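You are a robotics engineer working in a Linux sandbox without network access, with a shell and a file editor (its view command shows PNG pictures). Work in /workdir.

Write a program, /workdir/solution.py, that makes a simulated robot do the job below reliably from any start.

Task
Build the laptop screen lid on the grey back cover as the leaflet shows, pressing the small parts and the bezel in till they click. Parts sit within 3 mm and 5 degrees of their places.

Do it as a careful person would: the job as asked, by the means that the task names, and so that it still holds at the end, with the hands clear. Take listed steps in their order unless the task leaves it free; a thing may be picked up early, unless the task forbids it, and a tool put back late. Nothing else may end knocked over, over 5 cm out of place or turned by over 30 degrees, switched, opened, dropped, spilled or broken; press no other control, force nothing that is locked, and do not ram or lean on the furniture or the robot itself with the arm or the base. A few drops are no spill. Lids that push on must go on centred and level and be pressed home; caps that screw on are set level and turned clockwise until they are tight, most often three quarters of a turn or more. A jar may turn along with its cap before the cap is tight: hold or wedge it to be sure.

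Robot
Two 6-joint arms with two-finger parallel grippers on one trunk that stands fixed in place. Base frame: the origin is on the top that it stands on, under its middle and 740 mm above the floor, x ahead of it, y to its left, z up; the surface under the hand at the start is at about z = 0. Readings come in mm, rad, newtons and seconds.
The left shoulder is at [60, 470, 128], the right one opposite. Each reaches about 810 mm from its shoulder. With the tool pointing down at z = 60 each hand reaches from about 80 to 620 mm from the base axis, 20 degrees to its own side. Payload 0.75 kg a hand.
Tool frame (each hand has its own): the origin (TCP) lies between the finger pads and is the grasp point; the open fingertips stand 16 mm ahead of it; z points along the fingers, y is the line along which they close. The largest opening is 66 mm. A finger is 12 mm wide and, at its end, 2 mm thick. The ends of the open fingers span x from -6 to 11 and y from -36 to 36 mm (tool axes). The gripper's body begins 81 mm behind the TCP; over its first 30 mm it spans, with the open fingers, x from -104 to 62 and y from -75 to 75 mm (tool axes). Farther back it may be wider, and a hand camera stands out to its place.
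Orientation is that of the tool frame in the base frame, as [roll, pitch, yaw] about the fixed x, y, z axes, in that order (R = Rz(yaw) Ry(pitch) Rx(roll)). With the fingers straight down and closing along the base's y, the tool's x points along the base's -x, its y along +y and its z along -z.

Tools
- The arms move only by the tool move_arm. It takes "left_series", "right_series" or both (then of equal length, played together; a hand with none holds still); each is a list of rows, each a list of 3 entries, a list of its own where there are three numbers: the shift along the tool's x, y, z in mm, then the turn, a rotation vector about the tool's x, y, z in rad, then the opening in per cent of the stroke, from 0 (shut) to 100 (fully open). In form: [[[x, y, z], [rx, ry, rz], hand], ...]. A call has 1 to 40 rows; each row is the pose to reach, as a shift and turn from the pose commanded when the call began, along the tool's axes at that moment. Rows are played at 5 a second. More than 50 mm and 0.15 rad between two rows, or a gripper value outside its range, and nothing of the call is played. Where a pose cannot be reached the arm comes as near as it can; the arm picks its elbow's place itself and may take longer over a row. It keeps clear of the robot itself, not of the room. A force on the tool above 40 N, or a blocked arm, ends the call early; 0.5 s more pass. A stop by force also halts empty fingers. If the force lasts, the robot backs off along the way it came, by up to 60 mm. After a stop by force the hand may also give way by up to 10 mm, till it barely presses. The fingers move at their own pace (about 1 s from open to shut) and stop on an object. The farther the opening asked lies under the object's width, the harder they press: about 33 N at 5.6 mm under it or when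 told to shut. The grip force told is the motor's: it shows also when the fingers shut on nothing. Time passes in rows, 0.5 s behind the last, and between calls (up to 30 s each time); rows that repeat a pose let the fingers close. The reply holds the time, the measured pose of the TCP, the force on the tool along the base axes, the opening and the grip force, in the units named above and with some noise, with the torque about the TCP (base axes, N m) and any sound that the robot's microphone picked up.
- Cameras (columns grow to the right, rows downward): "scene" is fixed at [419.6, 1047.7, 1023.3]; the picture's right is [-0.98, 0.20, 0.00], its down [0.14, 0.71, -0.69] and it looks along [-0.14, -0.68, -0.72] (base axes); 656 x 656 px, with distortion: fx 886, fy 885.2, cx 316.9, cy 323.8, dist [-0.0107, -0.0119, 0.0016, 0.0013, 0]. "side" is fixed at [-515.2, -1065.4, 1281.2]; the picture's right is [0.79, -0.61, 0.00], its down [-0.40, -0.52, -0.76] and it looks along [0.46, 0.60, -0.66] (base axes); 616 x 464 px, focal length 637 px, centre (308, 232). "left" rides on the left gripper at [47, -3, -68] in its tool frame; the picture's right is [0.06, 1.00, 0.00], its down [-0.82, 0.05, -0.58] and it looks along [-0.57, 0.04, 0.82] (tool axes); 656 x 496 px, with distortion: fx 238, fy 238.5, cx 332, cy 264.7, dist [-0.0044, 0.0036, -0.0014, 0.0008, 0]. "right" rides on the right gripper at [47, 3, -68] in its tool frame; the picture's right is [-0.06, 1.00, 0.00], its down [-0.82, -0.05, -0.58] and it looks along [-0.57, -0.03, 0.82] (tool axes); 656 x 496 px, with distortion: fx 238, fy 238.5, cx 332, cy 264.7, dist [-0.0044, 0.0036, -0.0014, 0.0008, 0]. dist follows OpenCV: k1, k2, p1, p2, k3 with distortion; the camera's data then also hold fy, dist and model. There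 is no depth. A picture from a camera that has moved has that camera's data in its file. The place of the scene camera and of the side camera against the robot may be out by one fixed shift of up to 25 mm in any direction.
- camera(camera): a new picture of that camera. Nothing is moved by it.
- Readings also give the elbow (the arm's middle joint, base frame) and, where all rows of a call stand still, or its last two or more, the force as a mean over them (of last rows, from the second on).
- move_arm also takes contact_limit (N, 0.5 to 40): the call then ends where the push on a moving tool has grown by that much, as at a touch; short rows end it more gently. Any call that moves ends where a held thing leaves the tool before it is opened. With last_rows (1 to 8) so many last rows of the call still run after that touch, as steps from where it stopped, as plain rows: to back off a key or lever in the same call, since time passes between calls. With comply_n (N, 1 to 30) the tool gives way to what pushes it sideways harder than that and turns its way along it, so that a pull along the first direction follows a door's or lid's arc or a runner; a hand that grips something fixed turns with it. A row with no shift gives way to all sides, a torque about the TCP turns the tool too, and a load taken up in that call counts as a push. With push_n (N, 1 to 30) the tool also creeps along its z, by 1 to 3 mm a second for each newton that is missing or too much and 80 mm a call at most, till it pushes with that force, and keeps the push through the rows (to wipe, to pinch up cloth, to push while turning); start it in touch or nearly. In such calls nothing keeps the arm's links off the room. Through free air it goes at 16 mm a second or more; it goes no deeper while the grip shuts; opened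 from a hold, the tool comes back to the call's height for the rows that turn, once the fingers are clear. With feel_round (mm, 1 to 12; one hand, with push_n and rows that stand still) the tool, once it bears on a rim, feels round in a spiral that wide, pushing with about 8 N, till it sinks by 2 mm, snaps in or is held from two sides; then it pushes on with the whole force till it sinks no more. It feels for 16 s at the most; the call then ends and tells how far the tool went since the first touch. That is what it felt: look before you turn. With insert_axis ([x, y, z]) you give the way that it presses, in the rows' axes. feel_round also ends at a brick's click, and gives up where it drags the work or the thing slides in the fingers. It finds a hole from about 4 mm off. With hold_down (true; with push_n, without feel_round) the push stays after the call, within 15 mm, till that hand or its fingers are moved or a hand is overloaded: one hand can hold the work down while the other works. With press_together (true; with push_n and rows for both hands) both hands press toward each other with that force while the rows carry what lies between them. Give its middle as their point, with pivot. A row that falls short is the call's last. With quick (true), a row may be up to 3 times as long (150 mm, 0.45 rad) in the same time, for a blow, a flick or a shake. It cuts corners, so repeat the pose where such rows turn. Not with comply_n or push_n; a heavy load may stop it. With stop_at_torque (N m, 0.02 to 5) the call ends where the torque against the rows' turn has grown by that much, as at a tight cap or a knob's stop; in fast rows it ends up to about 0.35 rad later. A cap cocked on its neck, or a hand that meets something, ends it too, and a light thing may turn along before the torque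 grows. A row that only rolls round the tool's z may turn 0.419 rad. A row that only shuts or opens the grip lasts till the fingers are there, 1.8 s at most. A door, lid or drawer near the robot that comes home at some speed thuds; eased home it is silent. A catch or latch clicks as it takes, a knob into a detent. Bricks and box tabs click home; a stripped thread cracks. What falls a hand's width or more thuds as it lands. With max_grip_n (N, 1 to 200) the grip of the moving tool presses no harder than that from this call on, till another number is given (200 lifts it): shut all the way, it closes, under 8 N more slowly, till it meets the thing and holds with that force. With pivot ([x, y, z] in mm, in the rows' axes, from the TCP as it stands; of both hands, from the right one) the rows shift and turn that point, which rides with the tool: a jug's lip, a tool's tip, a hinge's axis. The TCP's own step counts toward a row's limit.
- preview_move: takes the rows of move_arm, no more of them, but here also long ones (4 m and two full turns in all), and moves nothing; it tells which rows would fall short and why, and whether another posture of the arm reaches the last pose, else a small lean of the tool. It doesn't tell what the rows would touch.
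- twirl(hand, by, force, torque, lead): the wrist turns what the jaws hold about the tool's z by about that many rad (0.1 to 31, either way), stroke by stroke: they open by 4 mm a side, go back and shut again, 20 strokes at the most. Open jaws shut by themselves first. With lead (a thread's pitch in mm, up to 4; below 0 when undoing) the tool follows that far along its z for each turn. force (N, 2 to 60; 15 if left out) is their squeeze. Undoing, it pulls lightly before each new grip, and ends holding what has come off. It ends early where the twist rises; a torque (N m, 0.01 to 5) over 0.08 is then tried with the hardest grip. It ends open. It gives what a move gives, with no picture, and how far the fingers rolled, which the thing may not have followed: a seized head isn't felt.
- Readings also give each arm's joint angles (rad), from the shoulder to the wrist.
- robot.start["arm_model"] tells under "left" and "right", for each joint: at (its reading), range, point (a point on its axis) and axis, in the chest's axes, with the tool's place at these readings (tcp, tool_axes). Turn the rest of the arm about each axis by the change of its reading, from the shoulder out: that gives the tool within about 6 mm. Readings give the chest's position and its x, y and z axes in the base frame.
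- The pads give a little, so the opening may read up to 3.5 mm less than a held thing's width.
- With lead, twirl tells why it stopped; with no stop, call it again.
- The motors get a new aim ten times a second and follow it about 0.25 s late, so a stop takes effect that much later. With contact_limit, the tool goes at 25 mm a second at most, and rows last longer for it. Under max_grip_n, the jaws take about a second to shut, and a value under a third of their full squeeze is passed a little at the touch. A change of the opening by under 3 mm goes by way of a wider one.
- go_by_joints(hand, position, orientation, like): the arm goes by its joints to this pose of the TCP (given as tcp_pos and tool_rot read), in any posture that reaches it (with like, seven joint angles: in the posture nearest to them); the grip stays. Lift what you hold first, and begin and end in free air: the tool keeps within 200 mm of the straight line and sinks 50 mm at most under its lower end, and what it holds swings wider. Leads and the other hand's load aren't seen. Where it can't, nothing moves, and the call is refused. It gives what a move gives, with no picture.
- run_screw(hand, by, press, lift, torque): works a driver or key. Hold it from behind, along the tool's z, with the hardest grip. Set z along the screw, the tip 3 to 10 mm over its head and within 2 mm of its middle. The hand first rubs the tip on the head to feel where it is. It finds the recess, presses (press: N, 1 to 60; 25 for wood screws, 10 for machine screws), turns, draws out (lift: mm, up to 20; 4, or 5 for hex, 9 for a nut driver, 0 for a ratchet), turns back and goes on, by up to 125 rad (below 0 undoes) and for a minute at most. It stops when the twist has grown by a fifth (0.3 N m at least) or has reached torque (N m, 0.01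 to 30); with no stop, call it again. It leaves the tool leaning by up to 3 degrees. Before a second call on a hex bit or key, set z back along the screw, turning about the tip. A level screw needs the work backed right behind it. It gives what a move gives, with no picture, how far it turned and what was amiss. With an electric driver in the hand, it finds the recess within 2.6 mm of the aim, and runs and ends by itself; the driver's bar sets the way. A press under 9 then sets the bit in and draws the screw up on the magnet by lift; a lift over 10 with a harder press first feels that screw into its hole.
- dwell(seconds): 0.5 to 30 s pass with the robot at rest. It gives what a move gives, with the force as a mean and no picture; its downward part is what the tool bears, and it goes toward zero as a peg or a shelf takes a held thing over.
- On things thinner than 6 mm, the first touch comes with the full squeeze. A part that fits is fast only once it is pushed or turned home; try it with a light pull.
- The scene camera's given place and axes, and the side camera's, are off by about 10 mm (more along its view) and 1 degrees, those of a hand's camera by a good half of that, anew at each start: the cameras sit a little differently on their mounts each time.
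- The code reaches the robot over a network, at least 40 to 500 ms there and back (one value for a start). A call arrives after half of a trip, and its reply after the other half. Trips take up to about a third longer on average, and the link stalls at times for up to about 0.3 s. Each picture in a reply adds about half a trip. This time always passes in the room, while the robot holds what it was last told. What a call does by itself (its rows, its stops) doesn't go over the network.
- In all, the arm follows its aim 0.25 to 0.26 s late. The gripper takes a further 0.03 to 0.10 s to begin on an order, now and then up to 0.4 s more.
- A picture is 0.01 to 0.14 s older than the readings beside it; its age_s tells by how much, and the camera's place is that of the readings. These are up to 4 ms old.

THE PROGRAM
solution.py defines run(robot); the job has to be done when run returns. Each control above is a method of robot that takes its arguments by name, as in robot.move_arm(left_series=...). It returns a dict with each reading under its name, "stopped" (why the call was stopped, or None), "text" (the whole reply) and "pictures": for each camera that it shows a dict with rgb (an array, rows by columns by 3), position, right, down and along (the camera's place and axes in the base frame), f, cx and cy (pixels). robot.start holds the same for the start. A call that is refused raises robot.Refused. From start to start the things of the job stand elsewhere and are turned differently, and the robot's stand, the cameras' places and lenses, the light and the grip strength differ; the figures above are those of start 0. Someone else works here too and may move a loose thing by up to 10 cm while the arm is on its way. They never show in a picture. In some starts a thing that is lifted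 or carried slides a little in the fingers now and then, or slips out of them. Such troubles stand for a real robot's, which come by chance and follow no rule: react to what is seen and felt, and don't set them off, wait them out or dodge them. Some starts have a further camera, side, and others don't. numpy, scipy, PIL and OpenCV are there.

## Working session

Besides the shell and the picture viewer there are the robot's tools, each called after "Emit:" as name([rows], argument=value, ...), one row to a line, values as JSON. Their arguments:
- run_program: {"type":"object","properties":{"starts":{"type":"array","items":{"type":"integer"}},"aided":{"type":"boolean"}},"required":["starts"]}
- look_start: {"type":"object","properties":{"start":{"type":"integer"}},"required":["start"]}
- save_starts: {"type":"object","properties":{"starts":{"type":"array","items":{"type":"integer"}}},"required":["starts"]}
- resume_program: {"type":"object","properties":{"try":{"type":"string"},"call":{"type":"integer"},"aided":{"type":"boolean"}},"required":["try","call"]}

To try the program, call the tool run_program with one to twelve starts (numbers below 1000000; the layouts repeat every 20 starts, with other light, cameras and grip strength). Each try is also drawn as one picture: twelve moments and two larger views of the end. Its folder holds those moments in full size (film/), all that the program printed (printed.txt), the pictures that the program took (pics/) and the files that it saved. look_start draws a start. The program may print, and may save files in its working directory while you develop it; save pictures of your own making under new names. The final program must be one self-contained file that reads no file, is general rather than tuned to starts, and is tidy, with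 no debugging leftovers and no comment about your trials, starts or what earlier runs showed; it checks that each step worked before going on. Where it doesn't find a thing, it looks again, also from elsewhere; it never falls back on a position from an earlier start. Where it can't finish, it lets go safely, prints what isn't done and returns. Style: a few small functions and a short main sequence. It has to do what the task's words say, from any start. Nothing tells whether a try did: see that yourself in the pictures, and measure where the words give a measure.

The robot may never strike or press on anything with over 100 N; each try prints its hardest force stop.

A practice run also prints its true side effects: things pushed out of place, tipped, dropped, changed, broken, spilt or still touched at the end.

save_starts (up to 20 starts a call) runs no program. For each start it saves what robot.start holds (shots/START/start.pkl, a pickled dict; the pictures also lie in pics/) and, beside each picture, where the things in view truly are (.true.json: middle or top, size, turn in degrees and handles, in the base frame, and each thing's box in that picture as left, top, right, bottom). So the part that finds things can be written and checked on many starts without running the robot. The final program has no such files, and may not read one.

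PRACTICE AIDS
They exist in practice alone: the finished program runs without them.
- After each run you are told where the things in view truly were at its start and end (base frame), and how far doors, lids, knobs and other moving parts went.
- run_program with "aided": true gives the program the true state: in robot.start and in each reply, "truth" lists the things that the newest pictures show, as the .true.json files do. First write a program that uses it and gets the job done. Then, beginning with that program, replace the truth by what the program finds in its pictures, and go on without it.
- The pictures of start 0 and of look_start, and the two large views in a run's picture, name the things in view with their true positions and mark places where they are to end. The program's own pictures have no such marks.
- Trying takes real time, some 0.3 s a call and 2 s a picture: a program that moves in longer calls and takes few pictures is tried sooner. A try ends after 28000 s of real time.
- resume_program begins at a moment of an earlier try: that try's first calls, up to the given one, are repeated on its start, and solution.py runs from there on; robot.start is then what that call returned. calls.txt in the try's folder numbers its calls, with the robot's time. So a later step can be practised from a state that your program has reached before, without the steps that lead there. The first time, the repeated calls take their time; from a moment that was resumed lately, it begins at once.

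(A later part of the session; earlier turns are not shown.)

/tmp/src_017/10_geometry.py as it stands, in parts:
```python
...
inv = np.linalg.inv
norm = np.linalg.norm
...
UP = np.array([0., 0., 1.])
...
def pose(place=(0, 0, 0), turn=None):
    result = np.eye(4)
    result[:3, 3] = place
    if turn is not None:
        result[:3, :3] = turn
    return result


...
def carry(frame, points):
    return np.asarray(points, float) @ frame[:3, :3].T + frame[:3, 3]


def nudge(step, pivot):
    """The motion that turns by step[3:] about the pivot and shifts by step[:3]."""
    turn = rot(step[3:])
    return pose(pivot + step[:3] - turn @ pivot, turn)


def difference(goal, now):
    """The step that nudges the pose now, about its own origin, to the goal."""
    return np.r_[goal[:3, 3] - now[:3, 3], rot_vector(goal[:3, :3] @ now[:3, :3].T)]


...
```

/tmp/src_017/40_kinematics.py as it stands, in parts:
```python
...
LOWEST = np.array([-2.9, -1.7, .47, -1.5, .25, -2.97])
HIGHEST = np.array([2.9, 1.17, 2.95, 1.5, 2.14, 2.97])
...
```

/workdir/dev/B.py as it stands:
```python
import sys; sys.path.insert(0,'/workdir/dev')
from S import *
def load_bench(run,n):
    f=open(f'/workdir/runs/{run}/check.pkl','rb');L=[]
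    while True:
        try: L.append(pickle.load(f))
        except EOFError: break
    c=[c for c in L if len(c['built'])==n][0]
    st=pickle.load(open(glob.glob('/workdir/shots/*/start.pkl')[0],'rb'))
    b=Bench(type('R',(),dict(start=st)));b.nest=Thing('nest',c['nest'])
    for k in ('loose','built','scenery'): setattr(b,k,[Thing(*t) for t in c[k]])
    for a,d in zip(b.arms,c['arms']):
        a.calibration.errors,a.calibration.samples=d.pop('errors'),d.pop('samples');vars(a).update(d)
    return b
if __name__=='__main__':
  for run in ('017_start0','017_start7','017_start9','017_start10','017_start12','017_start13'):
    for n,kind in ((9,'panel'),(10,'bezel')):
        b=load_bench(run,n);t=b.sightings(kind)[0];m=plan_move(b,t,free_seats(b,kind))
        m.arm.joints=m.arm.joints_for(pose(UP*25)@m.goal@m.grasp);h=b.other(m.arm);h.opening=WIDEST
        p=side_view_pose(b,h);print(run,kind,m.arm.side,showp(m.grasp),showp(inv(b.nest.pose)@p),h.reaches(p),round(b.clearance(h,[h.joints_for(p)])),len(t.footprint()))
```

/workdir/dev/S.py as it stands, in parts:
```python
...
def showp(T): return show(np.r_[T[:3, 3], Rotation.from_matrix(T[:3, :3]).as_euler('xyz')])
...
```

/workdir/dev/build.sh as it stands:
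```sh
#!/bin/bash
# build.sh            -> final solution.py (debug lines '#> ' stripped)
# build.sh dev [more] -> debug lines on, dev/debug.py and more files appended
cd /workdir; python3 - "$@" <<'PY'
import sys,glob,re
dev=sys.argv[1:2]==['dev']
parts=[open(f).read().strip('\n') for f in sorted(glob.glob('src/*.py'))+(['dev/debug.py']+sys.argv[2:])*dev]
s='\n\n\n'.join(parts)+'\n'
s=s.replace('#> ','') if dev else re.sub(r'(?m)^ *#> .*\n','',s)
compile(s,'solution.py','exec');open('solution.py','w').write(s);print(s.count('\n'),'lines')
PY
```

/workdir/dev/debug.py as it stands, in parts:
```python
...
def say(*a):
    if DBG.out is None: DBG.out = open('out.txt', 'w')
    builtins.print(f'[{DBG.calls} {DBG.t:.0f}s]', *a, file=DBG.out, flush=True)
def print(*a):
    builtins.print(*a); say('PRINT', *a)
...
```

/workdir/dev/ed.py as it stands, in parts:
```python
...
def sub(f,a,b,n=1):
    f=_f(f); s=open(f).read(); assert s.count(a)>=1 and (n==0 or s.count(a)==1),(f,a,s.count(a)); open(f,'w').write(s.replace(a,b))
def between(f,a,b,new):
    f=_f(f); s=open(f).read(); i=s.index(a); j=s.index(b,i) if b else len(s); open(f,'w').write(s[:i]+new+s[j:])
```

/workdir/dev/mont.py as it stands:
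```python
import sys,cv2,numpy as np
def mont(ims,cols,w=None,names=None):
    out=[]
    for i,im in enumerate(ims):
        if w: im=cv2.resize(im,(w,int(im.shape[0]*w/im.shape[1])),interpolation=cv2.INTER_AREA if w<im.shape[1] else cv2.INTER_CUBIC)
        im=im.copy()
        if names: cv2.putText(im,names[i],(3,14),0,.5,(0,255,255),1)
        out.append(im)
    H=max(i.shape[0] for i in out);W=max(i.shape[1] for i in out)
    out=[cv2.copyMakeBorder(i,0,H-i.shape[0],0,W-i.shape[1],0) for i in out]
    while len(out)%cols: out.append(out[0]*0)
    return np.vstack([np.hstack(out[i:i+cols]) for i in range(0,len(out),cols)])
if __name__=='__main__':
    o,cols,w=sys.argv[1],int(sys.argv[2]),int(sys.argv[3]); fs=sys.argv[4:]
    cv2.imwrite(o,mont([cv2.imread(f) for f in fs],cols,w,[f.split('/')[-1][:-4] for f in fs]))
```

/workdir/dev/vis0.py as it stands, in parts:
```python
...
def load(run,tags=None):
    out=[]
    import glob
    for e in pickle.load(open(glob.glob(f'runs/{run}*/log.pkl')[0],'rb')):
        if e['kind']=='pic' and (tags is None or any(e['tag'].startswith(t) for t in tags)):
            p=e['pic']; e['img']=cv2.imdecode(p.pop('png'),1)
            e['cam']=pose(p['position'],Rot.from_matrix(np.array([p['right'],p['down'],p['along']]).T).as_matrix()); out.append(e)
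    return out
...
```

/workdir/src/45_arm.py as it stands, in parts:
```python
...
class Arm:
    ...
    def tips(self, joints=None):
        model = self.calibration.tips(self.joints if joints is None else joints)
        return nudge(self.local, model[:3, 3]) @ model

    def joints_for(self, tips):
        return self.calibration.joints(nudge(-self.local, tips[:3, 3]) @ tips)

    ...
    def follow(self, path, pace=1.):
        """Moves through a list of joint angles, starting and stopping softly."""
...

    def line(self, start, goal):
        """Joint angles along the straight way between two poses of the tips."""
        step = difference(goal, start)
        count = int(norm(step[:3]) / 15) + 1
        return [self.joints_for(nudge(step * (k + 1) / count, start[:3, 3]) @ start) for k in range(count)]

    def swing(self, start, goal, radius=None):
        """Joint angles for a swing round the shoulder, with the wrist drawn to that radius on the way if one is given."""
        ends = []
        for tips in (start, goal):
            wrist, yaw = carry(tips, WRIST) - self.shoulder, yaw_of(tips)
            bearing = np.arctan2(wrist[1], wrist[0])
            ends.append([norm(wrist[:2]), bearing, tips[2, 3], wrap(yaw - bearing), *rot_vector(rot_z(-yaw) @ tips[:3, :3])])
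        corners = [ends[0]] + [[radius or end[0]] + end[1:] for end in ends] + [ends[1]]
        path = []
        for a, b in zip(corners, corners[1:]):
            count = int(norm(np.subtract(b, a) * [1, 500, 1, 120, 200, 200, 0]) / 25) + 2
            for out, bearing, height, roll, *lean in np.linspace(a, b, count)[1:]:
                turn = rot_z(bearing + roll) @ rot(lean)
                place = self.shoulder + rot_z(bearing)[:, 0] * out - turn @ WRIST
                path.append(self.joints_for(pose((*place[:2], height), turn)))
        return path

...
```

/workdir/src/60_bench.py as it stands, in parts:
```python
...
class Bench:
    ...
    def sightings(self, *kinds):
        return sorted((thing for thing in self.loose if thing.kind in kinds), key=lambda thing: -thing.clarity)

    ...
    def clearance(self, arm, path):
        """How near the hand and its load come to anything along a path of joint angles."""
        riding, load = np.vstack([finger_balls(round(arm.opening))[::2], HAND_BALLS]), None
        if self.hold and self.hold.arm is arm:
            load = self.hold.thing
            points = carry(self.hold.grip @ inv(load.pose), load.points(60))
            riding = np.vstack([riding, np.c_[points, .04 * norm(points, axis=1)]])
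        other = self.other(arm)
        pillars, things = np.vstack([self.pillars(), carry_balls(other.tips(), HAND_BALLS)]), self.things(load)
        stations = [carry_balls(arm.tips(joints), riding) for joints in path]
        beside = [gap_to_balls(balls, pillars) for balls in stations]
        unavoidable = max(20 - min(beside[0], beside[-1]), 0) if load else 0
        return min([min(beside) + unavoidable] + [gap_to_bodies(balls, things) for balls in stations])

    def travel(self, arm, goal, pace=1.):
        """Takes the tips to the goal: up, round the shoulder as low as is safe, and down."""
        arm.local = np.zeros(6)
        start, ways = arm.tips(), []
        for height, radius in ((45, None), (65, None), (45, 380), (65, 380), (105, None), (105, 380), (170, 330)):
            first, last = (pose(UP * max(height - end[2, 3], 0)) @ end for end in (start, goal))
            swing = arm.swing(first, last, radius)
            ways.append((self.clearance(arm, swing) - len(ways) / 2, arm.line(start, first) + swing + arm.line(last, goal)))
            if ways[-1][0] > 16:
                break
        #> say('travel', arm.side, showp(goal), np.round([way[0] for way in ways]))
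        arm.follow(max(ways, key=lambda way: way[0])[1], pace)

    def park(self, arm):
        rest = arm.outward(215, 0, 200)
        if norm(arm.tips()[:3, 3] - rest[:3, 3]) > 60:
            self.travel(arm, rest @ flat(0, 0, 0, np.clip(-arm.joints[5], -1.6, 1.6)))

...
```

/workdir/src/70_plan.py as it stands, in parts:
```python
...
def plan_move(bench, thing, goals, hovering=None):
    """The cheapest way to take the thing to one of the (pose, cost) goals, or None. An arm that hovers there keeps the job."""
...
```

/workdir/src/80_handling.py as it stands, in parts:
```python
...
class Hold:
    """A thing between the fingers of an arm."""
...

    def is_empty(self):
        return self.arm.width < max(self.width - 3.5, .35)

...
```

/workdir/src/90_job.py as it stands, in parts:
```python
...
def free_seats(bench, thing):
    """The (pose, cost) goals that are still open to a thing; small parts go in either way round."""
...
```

View /workdir/view/a.png

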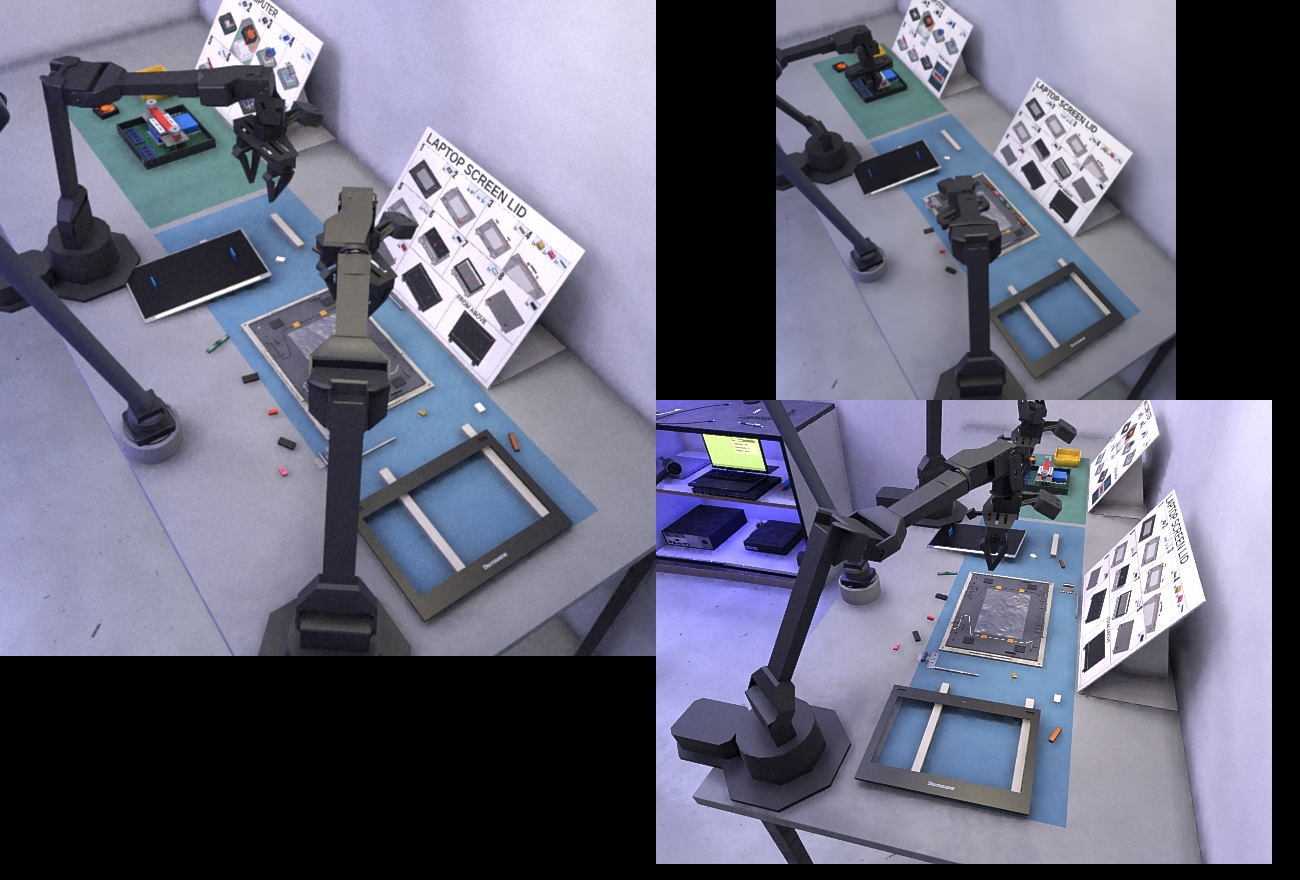

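```bash
cd /workdir && ./dev/build.sh dev && cat dev/S.py | head -30 && cat > /tmp/p.py <<'E'
import sys; sys.path.insert(0,'/workdir/dev')
from B import *
b=load_bench('025_start109',9);t=b.sightings('panel')[0];m=plan_move(b,t,free_seats(b,t));a=m.arm
start=pose(UP*28)@t.pose@m.grasp;goal=pose(UP*25)@m.goal@m.grasp
first,last=(pose(UP*max(65-e[2,3],0))@e for e in (start,goal))
path=[a.joints_for(start)]+a.line(start,first)+a.swing(first,last)+a.line(last,goal)
for j in path:
    P=a.tips(j)@inv(m.grasp);c=carry(P,np.array([(79,134,0),(-79,134,0),(79,-134,0),(-79,-134,0.)]))
    print(np.round(j,2).tolist(),showp(P),[(round(norm(p[:2]-a.shoulder[:2])),round(p[2])) for p in c[:2]],c[2].round(),c[3].round())
print(LOWEST.tolist(),HIGHEST.tolist())
E
python3 /tmp/p.py; sed -n 318,324p runs/025_start109/calls.txt | cut -c1-300
```

```text
2070 lines
import glob,pickle,json,sys,time,os
for _f in sorted(glob.glob('/workdir/src/*.py')): exec(compile(open(_f).read(),_f,'exec'))
sys.path.insert(0,'/workdir/dev')
from mont import mont
np.set_printoptions(suppress=True,precision=1,linewidth=200)
def show(d): return np.array2string(np.r_[d[:3], np.degrees(d[3:])], precision=1)
def showp(T): return show(np.r_[T[:3, 3], Rotation.from_matrix(T[:3, :3]).as_euler('xyz')])
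def wr(n,im): cv2.imwrite(f'/workdir/view/{n}.png',np.ascontiguousarray(im[:,:,::-1]))
def rundir(r): return glob.glob(f'/workdir/runs/{r}')[0]
def picture(run,n):
    cams=[int(l.split()[0]) for l in open(rundir(run)+'/calls.txt') if l.strip().endswith('camera')]
    fs=sorted((f for f in glob.glob(f'{rundir(run)}/pics/*.png') if not os.path.basename(f).startswith('000')),key=lambda f:int(os.path.basename(f).split('_')[0]))
    assert len(fs)<=len(cams),(len(fs),len(cams))
    f=fs[cams.index(n)]; p=json.load(open(f[:-4]+'.json')); p['rgb']=cv2.imread(f)[:,:,::-1].copy(); return p
def fits(run):
    out=[];f=open(rundir(run)+'/fits.pkl','rb')
    while True:
        try: out.append(pickle.load(f))
        except EOFError: return out
def view_of(run,e):
    v=View(picture(run,e['n']),e['camera']); v.free=cv2.imdecode(e['free'],0); v.n=e['n']; v.spread=spread_of(2,1,.008,.008); v.pivot=carry(v.camera,(0,0,83)); return v
def bodies_of(e): return [(SHAPES[k],T) for k,T in e['bodies'] if k in SHAPES]
def overlay(v,bodies,others=(),k=2,im=None,col=(0,255,0)):
    P,D,W,w,_=visible_edges(v,bodies,others)
    if im is None: im=cv2.resize(v.rgb,None,fx=k,fy=k,interpolation=cv2.INTER_CUBIC)
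    if not len(P): return im
    u,n,_=v.edge_normals(P,D)
    o,st=edge_candidates(v,u,n,W,3);j=(st*np.exp(-o*o/4)).argmax(1)
    for i,a in enumerate(u):
        p=(a*k+(k-1)/2); good=st[i,j[i]]*np.exp(-.5*(o[i,j[i]]/1.2)**2)>.3
[-1.29, -0.2, 2.47, 0.25, 1.2, 0.31] [255.7 327.   42.3  -4.2  -1.7  81.7] [(88, 35), (208, 30)] [399. 385.  54.] [376. 229.  50.]
[-1.29, -0.23, 2.45, 0.25, 1.24, 0.32] [255.7 327.   52.5  -4.2  -1.7  81.7] [(88, 45), (208, 40)] [399. 385.  64.] [376. 229.  60.]
[-1.29, -0.25, 2.43, 0.25, 1.28, 0.33] [255.7 327.   62.7  -4.2  -1.7  81.7] [(88, 55), (208, 51)] [399. 385.  75.] [376. 229.  70.]
[-1.29, -0.25, 2.43, 0.25, 1.28, 0.33] [255.7 327.   62.7  -4.2  -1.7  81.7] [(88, 55), (208, 51)] [399. 385.  75.] [376. 229.  70.]
[-1.26, -0.2, 2.38, 0.29, 1.26, 0.45] [270.5 298.8  62.3  -3.8  -1.5  75.2] [(118, 55), (222, 51)] [420. 341.  73.] [379. 188.  69.]
[-1.24, -0.14, 2.32, 0.32, 1.23, 0.56] [284.1 270.5  61.8  -3.5  -1.4  68.7] [(150, 55), (235, 52)] [437. 295.  72.] [380. 148.  68.]
[-1.22, -0.09, 2.26, 0.36, 1.2, 0.68] [296.7 242.3  61.3  -3.2  -1.3  62.2] [(182, 56), (249, 52)] [452. 249.  71.] [378. 110.  67.]
[-1.2, -0.04, 2.2, 0.38, 1.18, 0.8] [308.1 214.2  60.8  -2.9  -1.1  55.7] [(215, 56), (262, 53)] [463. 204.  69.] [374.  73.  66.]
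[-1.18, 0.01, 2.14, 0.41, 1.15, 0.92] [318.4 186.6  60.4  -2.6  -1.   49.2] [(249, 56), (276, 53)] [471. 159.  68.] [368.  39.  65.]
[-1.16, 0.06, 2.08, 0.42, 1.12, 1.04] [327.6 159.6  59.9  -2.2  -0.9  42.7] [(283, 56), (291, 53)] [476. 115.  66.] [360.   8.  64.]
[-1.15, 0.11, 2.01, 0.44, 1.1, 1.17] [335.9 133.3  59.4  -1.9  -0.8  36.2] [(318, 56), (306, 54)] [479.  72.  65.] [351. -22.  63.]
[-1.13, 0.15, 1.95, 0.44, 1.08, 1.3] [343.1 107.9  59.   -1.6  -0.6  29.7] [(352, 56), (321, 54)] [478.  31.  64.] [341. -48.  62.]
[-1.11, 0.2, 1.88, 0.44, 1.05, 1.43] [349.6  83.5  58.5  -1.3  -0.5  23.2] [(387, 56), (337, 55)] [475.  -9.  62.] [330. -71.  61.]
[-1.09, 0.25, 1.8, 0.44, 1.04, 1.56] [355.3  60.4  58.   -1.   -0.4  16.7] [(421, 56), (354, 55)] [469. -45.  61.] [318. -91.  60.]
[-1.08, 0.3, 1.73, 0.43, 1.02, 1.7] [360.3  38.5  57.6  -0.6  -0.3  10.2] [(455, 56), (371, 56)] [462. -79.  59.] [ 306. -107.   59.]
[-1.06, 0.35, 1.65, 0.41, 1.01, 1.85] [364.8  18.   57.1  -0.3  -0.1   3.7] [(489, 57), (390, 56)] [ 452. -111.   58.] [ 295. -121.   58.]
[-1.04, 0.4, 1.57, 0.38, 1.0, 1.99] [369.   -1.   56.6   0.    0.   -2.8] [(521, 57), (409, 57)] [ 441. -139.   57.] [ 283. -131.   57.]
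[-1.04, 0.4, 1.57, 0.38, 1.0, 1.99] [369.   -1.   56.6   0.    0.   -2.8] [(521, 57), (409, 57)] [ 441. -139.   57.] [ 283. -131.   57.]
[-1.04, 0.42, 1.58, 0.39, 0.97, 1.98] [369.   -1.   46.8   0.    0.   -2.8] [(521, 47), (409, 47)] [ 441. -139.   47.] [ 283. -131.   47.]
[-1.04, 0.43, 1.59, 0.4, 0.95, 1.97] [369.   -1.   37.    0.    0.   -2.8] [(521, 37), (409, 37)] [ 441. -139.   37.] [ 283. -131.   37.]
[-2.9, -1.7, 0.47, -1.5, 0.25, -2.97] [2.9, 1.17, 2.95, 1.5, 2.14, 2.97]
318 662.4 s move_arm
319 662.5 s camera
320 669.6 s move_arm
321 674.3 s move_arm
322 674.4 s camera
323 674.7 s camera
324 678.1 s move_arm
```

```bash
cd /workdir && grep -E "TRUE panel|move panel|PRINT" runs/025_start109/out.txt | cut -c1-170 | sed -n 10,30p;  grep -E "travel left" runs/025_start109/out.txt | awk -F'[][ ]' '$2>370 && $2<420' | cut -c1-150; grep -E "TRUE panel|move panel|PRINT" runs/019_start69/out.txt | cut -c1-170 | head -4
```

```text
[355 707s] PRINT the panel could not be lined up
[369 739s] == move panel left 2.8 grasp [  4.   85.3   8.4   0.   20.  180. ] from [254.2 325.   10.5  -4.2  -0.4  80.4] to [369.   -1.   12.    0.    0.   -2.8]
[377 757s]  TRUE panel [-129.  319.   29.    0.    0.   83.] tilt 3 [29.0, 64.0] est-true [0.9 0.2 6.9] cover [array([1., 1.])]
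[381 768s]  TRUE panel [ 4.  1. 11.  0.  0.  0.] tilt 18 [11.0, 82.0] est-true [ 1.5 -0.9 26.5] cover [array([1., 1.])]
[390 779s]  TRUE panel [ 2.  0. 11.  0.  0.  1.] tilt 4 [11.0, 45.0] est-true [ 0.3 -0.7  7. ] cover [array([1., 1.])]
[397 786s]  TRUE panel [ 4. -1. 15.  0.  0.  1.] tilt 1 [15.0, 44.0] est-true [-1.   0.1  4.6] cover [array([1., 1.])]
[405 795s]  TRUE panel [ 4.  1. 16.  0.  0.  0.] tilt 1 [16.0, 41.0] est-true [-0.5 -0.5  2.6] cover [array([1., 1.])]
[411 801s]  TRUE panel [ 4. -1. 17.  0.  0.  0.] tilt 1 [17.0, 43.0] est-true [-0.9  0.1  2.9] cover [array([1., 1.])]
[419 812s]  TRUE panel [ 3.  0. 12.  0.  0.  0.] tilt 0 [12.0, 34.0] est-true [-0.4  0.1 -0.1] cover [array([0., 1.])]
[471 912s] PRINT the bezel stands proud of its seat
[490 943s] PRINT the left arm was stopped: stopped in row 1 (left hand): the held thing left the tool; the commanded pose is now the measured one
[377 757s] travel left [377.4  83.9  45.3   1.3  20.4 177.6] [14. 20.]
[419 812s] travel left [275.  470.  200.    0.    0.  -91.7] [31.]
[296 574s] == move panel left 1.2 grasp [  4.   85.3   8.4   0.   20.  180. ] from [255.7 325.9  11.7  -4.2  -0.7  81.5] to [368.   -0.8  12.    0.    0.   -3. ]
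[306 588s]  TRUE panel [-129.  319.   29.    0.    0.   84.] tilt 2 [29.0, 63.0] est-true [ 1.1 -1.1  7.5] cover [array([0., 1.])]
[310 600s]  TRUE panel [ 4.  4. 10.  0.  0.  1.] tilt 20 [10.0, 86.0] est-true [ 1.4  0.2 27.3] cover [array([0., 1.])]
[319 611s]  TRUE panel [ 3. -1. 11.  0.  0.  0.] tilt 4 [11.0, 47.0] est-true [0.4 0.1 8.5] cover [array([0., 0.])]
```

```bash
cd /workdir && python3 - <<'E'
import sys; sys.path.insert(0,'dev')
from ed import *
sub('60_', '''            load = self.hold.thing
            points = carry(self.hold.grip @ inv(load.pose), load.points(60))
            riding''', '''            load, points = self.hold.thing, self.hold.points()
            riding''')
between('60_', '    def travel(self', '    def park(self', '''    def off_base(self, arm, tips):
        """That pose of the tips, drawn outward if their load comes close to the arm's own base."""
        if not (self.hold and self.hold.arm is arm):
            return tips
        nearest = min((carry(tips, self.hold.points()) - arm.shoulder) * [1, 1, 0], key=norm)
        return pose(nearest * max(125 / norm(nearest) - 1, 0)) @ tips

    def travel(self, arm, goal, pace=1.):
        """Takes the tips to the goal: up, round the shoulder as low as is safe, and down."""
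        arm.local = np.zeros(6)
        start, ways = arm.tips(), []
        ends = [self.off_base(arm, end) for end in (start, goal)]
        for height, radius in ((45, None), (65, None), (45, 380), (65, 380), (105, None), (105, 380), (170, 330)):
            first, last = (pose(UP * max(height - end[2, 3], 0)) @ end for end in ends)
            swing = arm.swing(first, last, radius)
            ways.append((self.clearance(arm, swing) - len(ways) / 2,
                         arm.line(start, ends[0], first) + swing + arm.line(last, ends[1], goal)))
            if ways[-1][0] > 16:
                break
        #> say('travel', arm.side, showp(goal), np.round([way[0] for way in ways]), 'off', [round(norm((a - b)[:3, 3])) for a, b in zip(ends, (start, goal))])
        arm.follow(max(ways, key=lambda way: way[0])[1], pace)

''')
between('45_', '    def line(self', '    def swing(self', '''    def line(self, *corners):
        """Joint angles along the straight ways from one pose of the tips to the next."""
        path = []
        for start, goal in zip(corners, corners[1:]):
            step = difference(goal, start)
            count = int(norm(step[:3]) / 15) + 1
            path += [self.joints_for(nudge(step * (k + 1) / count, start[:3, 3]) @ start) for k in range(count)]
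        return path

''')
sub('80_', '''    def is_empty(self):''', '''    def points(self):
        """Points all over the thing, in the tips' frame."""
        return carry(self.grip @ inv(self.thing.pose), self.thing.points(60))

    def is_empty(self):''')
E
cat dev/ed.py; grep -n "def points" -A6 src/30_fit.py; grep -n "def park" -B3 -A3 src/60_bench.py; grep -n "def swing" -B3 -A2 src/45_arm.py; ./dev/build.sh dev
cat > /tmp/p.py <<'E'
import sys; sys.path.insert(0,'/workdir/dev')
from B import *
b=load_bench('025_start109',9);t=b.sightings('panel')[0];m=plan_move(b,t,free_seats(b,t));a=m.arm
a.joints=a.joints_for(t.pose@m.grasp);b.hold=Hold(m)
s=pose(UP*28)@t.pose@m.grasp;print(showp(s),showp(b.off_base(a,s)))
E
python3 /tmp/p.py
```

```text
import glob
def _f(f): return glob.glob(f'/workdir/src/{f}*')[0] if '/' not in f else f
def sub(f,a,b,n=1):
    f=_f(f); s=open(f).read(); assert s.count(a)>=1 and (n==0 or s.count(a)==1),(f,a,s.count(a)); open(f,'w').write(s.replace(a,b))
def between(f,a,b,new):
    f=_f(f); s=open(f).read(); i=s.index(a); j=s.index(b,i) if b else len(s); open(f,'w').write(s[:i]+new+s[j:])
180:    def points(self, count=40):
181-        return carry(self.pose, self.shape.points[::max(len(self.shape.points) // count, 1)])
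182-
183-    def footprint(self):
184-        """Points all over the ground that it covers."""
185-        grid = np.mgrid[-160:160:8, -160:160:8, 0:1].reshape(3, -1).T
186-        return carry(self.pose, grid[self.shape.distances(grid, 2) < 4])
187-        #> say('travel', arm.side, showp(goal), np.round([way[0] for way in ways]), 'off', [round(norm((a - b)[:3, 3])) for a, b in zip(ends, (start, goal))])
188-        arm.follow(max(ways, key=lambda way: way[0])[1], pace)
189-
190:    def park(self, arm):
191-        rest = arm.outward(215, 0, 200)
192-        if norm(arm.tips()[:3, 3] - rest[:3, 3]) > 60:
193-            self.travel(arm, rest @ flat(0, 0, 0, np.clip(-arm.joints[5], -1.6, 1.6)))
136-            path += [self.joints_for(nudge(step * (k + 1) / count, start[:3, 3]) @ start) for k in range(count)]
137-        return path
138-
139:    def swing(self, start, goal, radius=None):
140-        """Joint angles for a swing round the shoulder, with the wrist drawn to that radius on the way if one is given."""
141-        ends = []
2085 lines
[171.5 343.4  44.5   4.5  21.6 -96.8] [198.7 325.3  44.5   4.5  21.6 -96.8]
```

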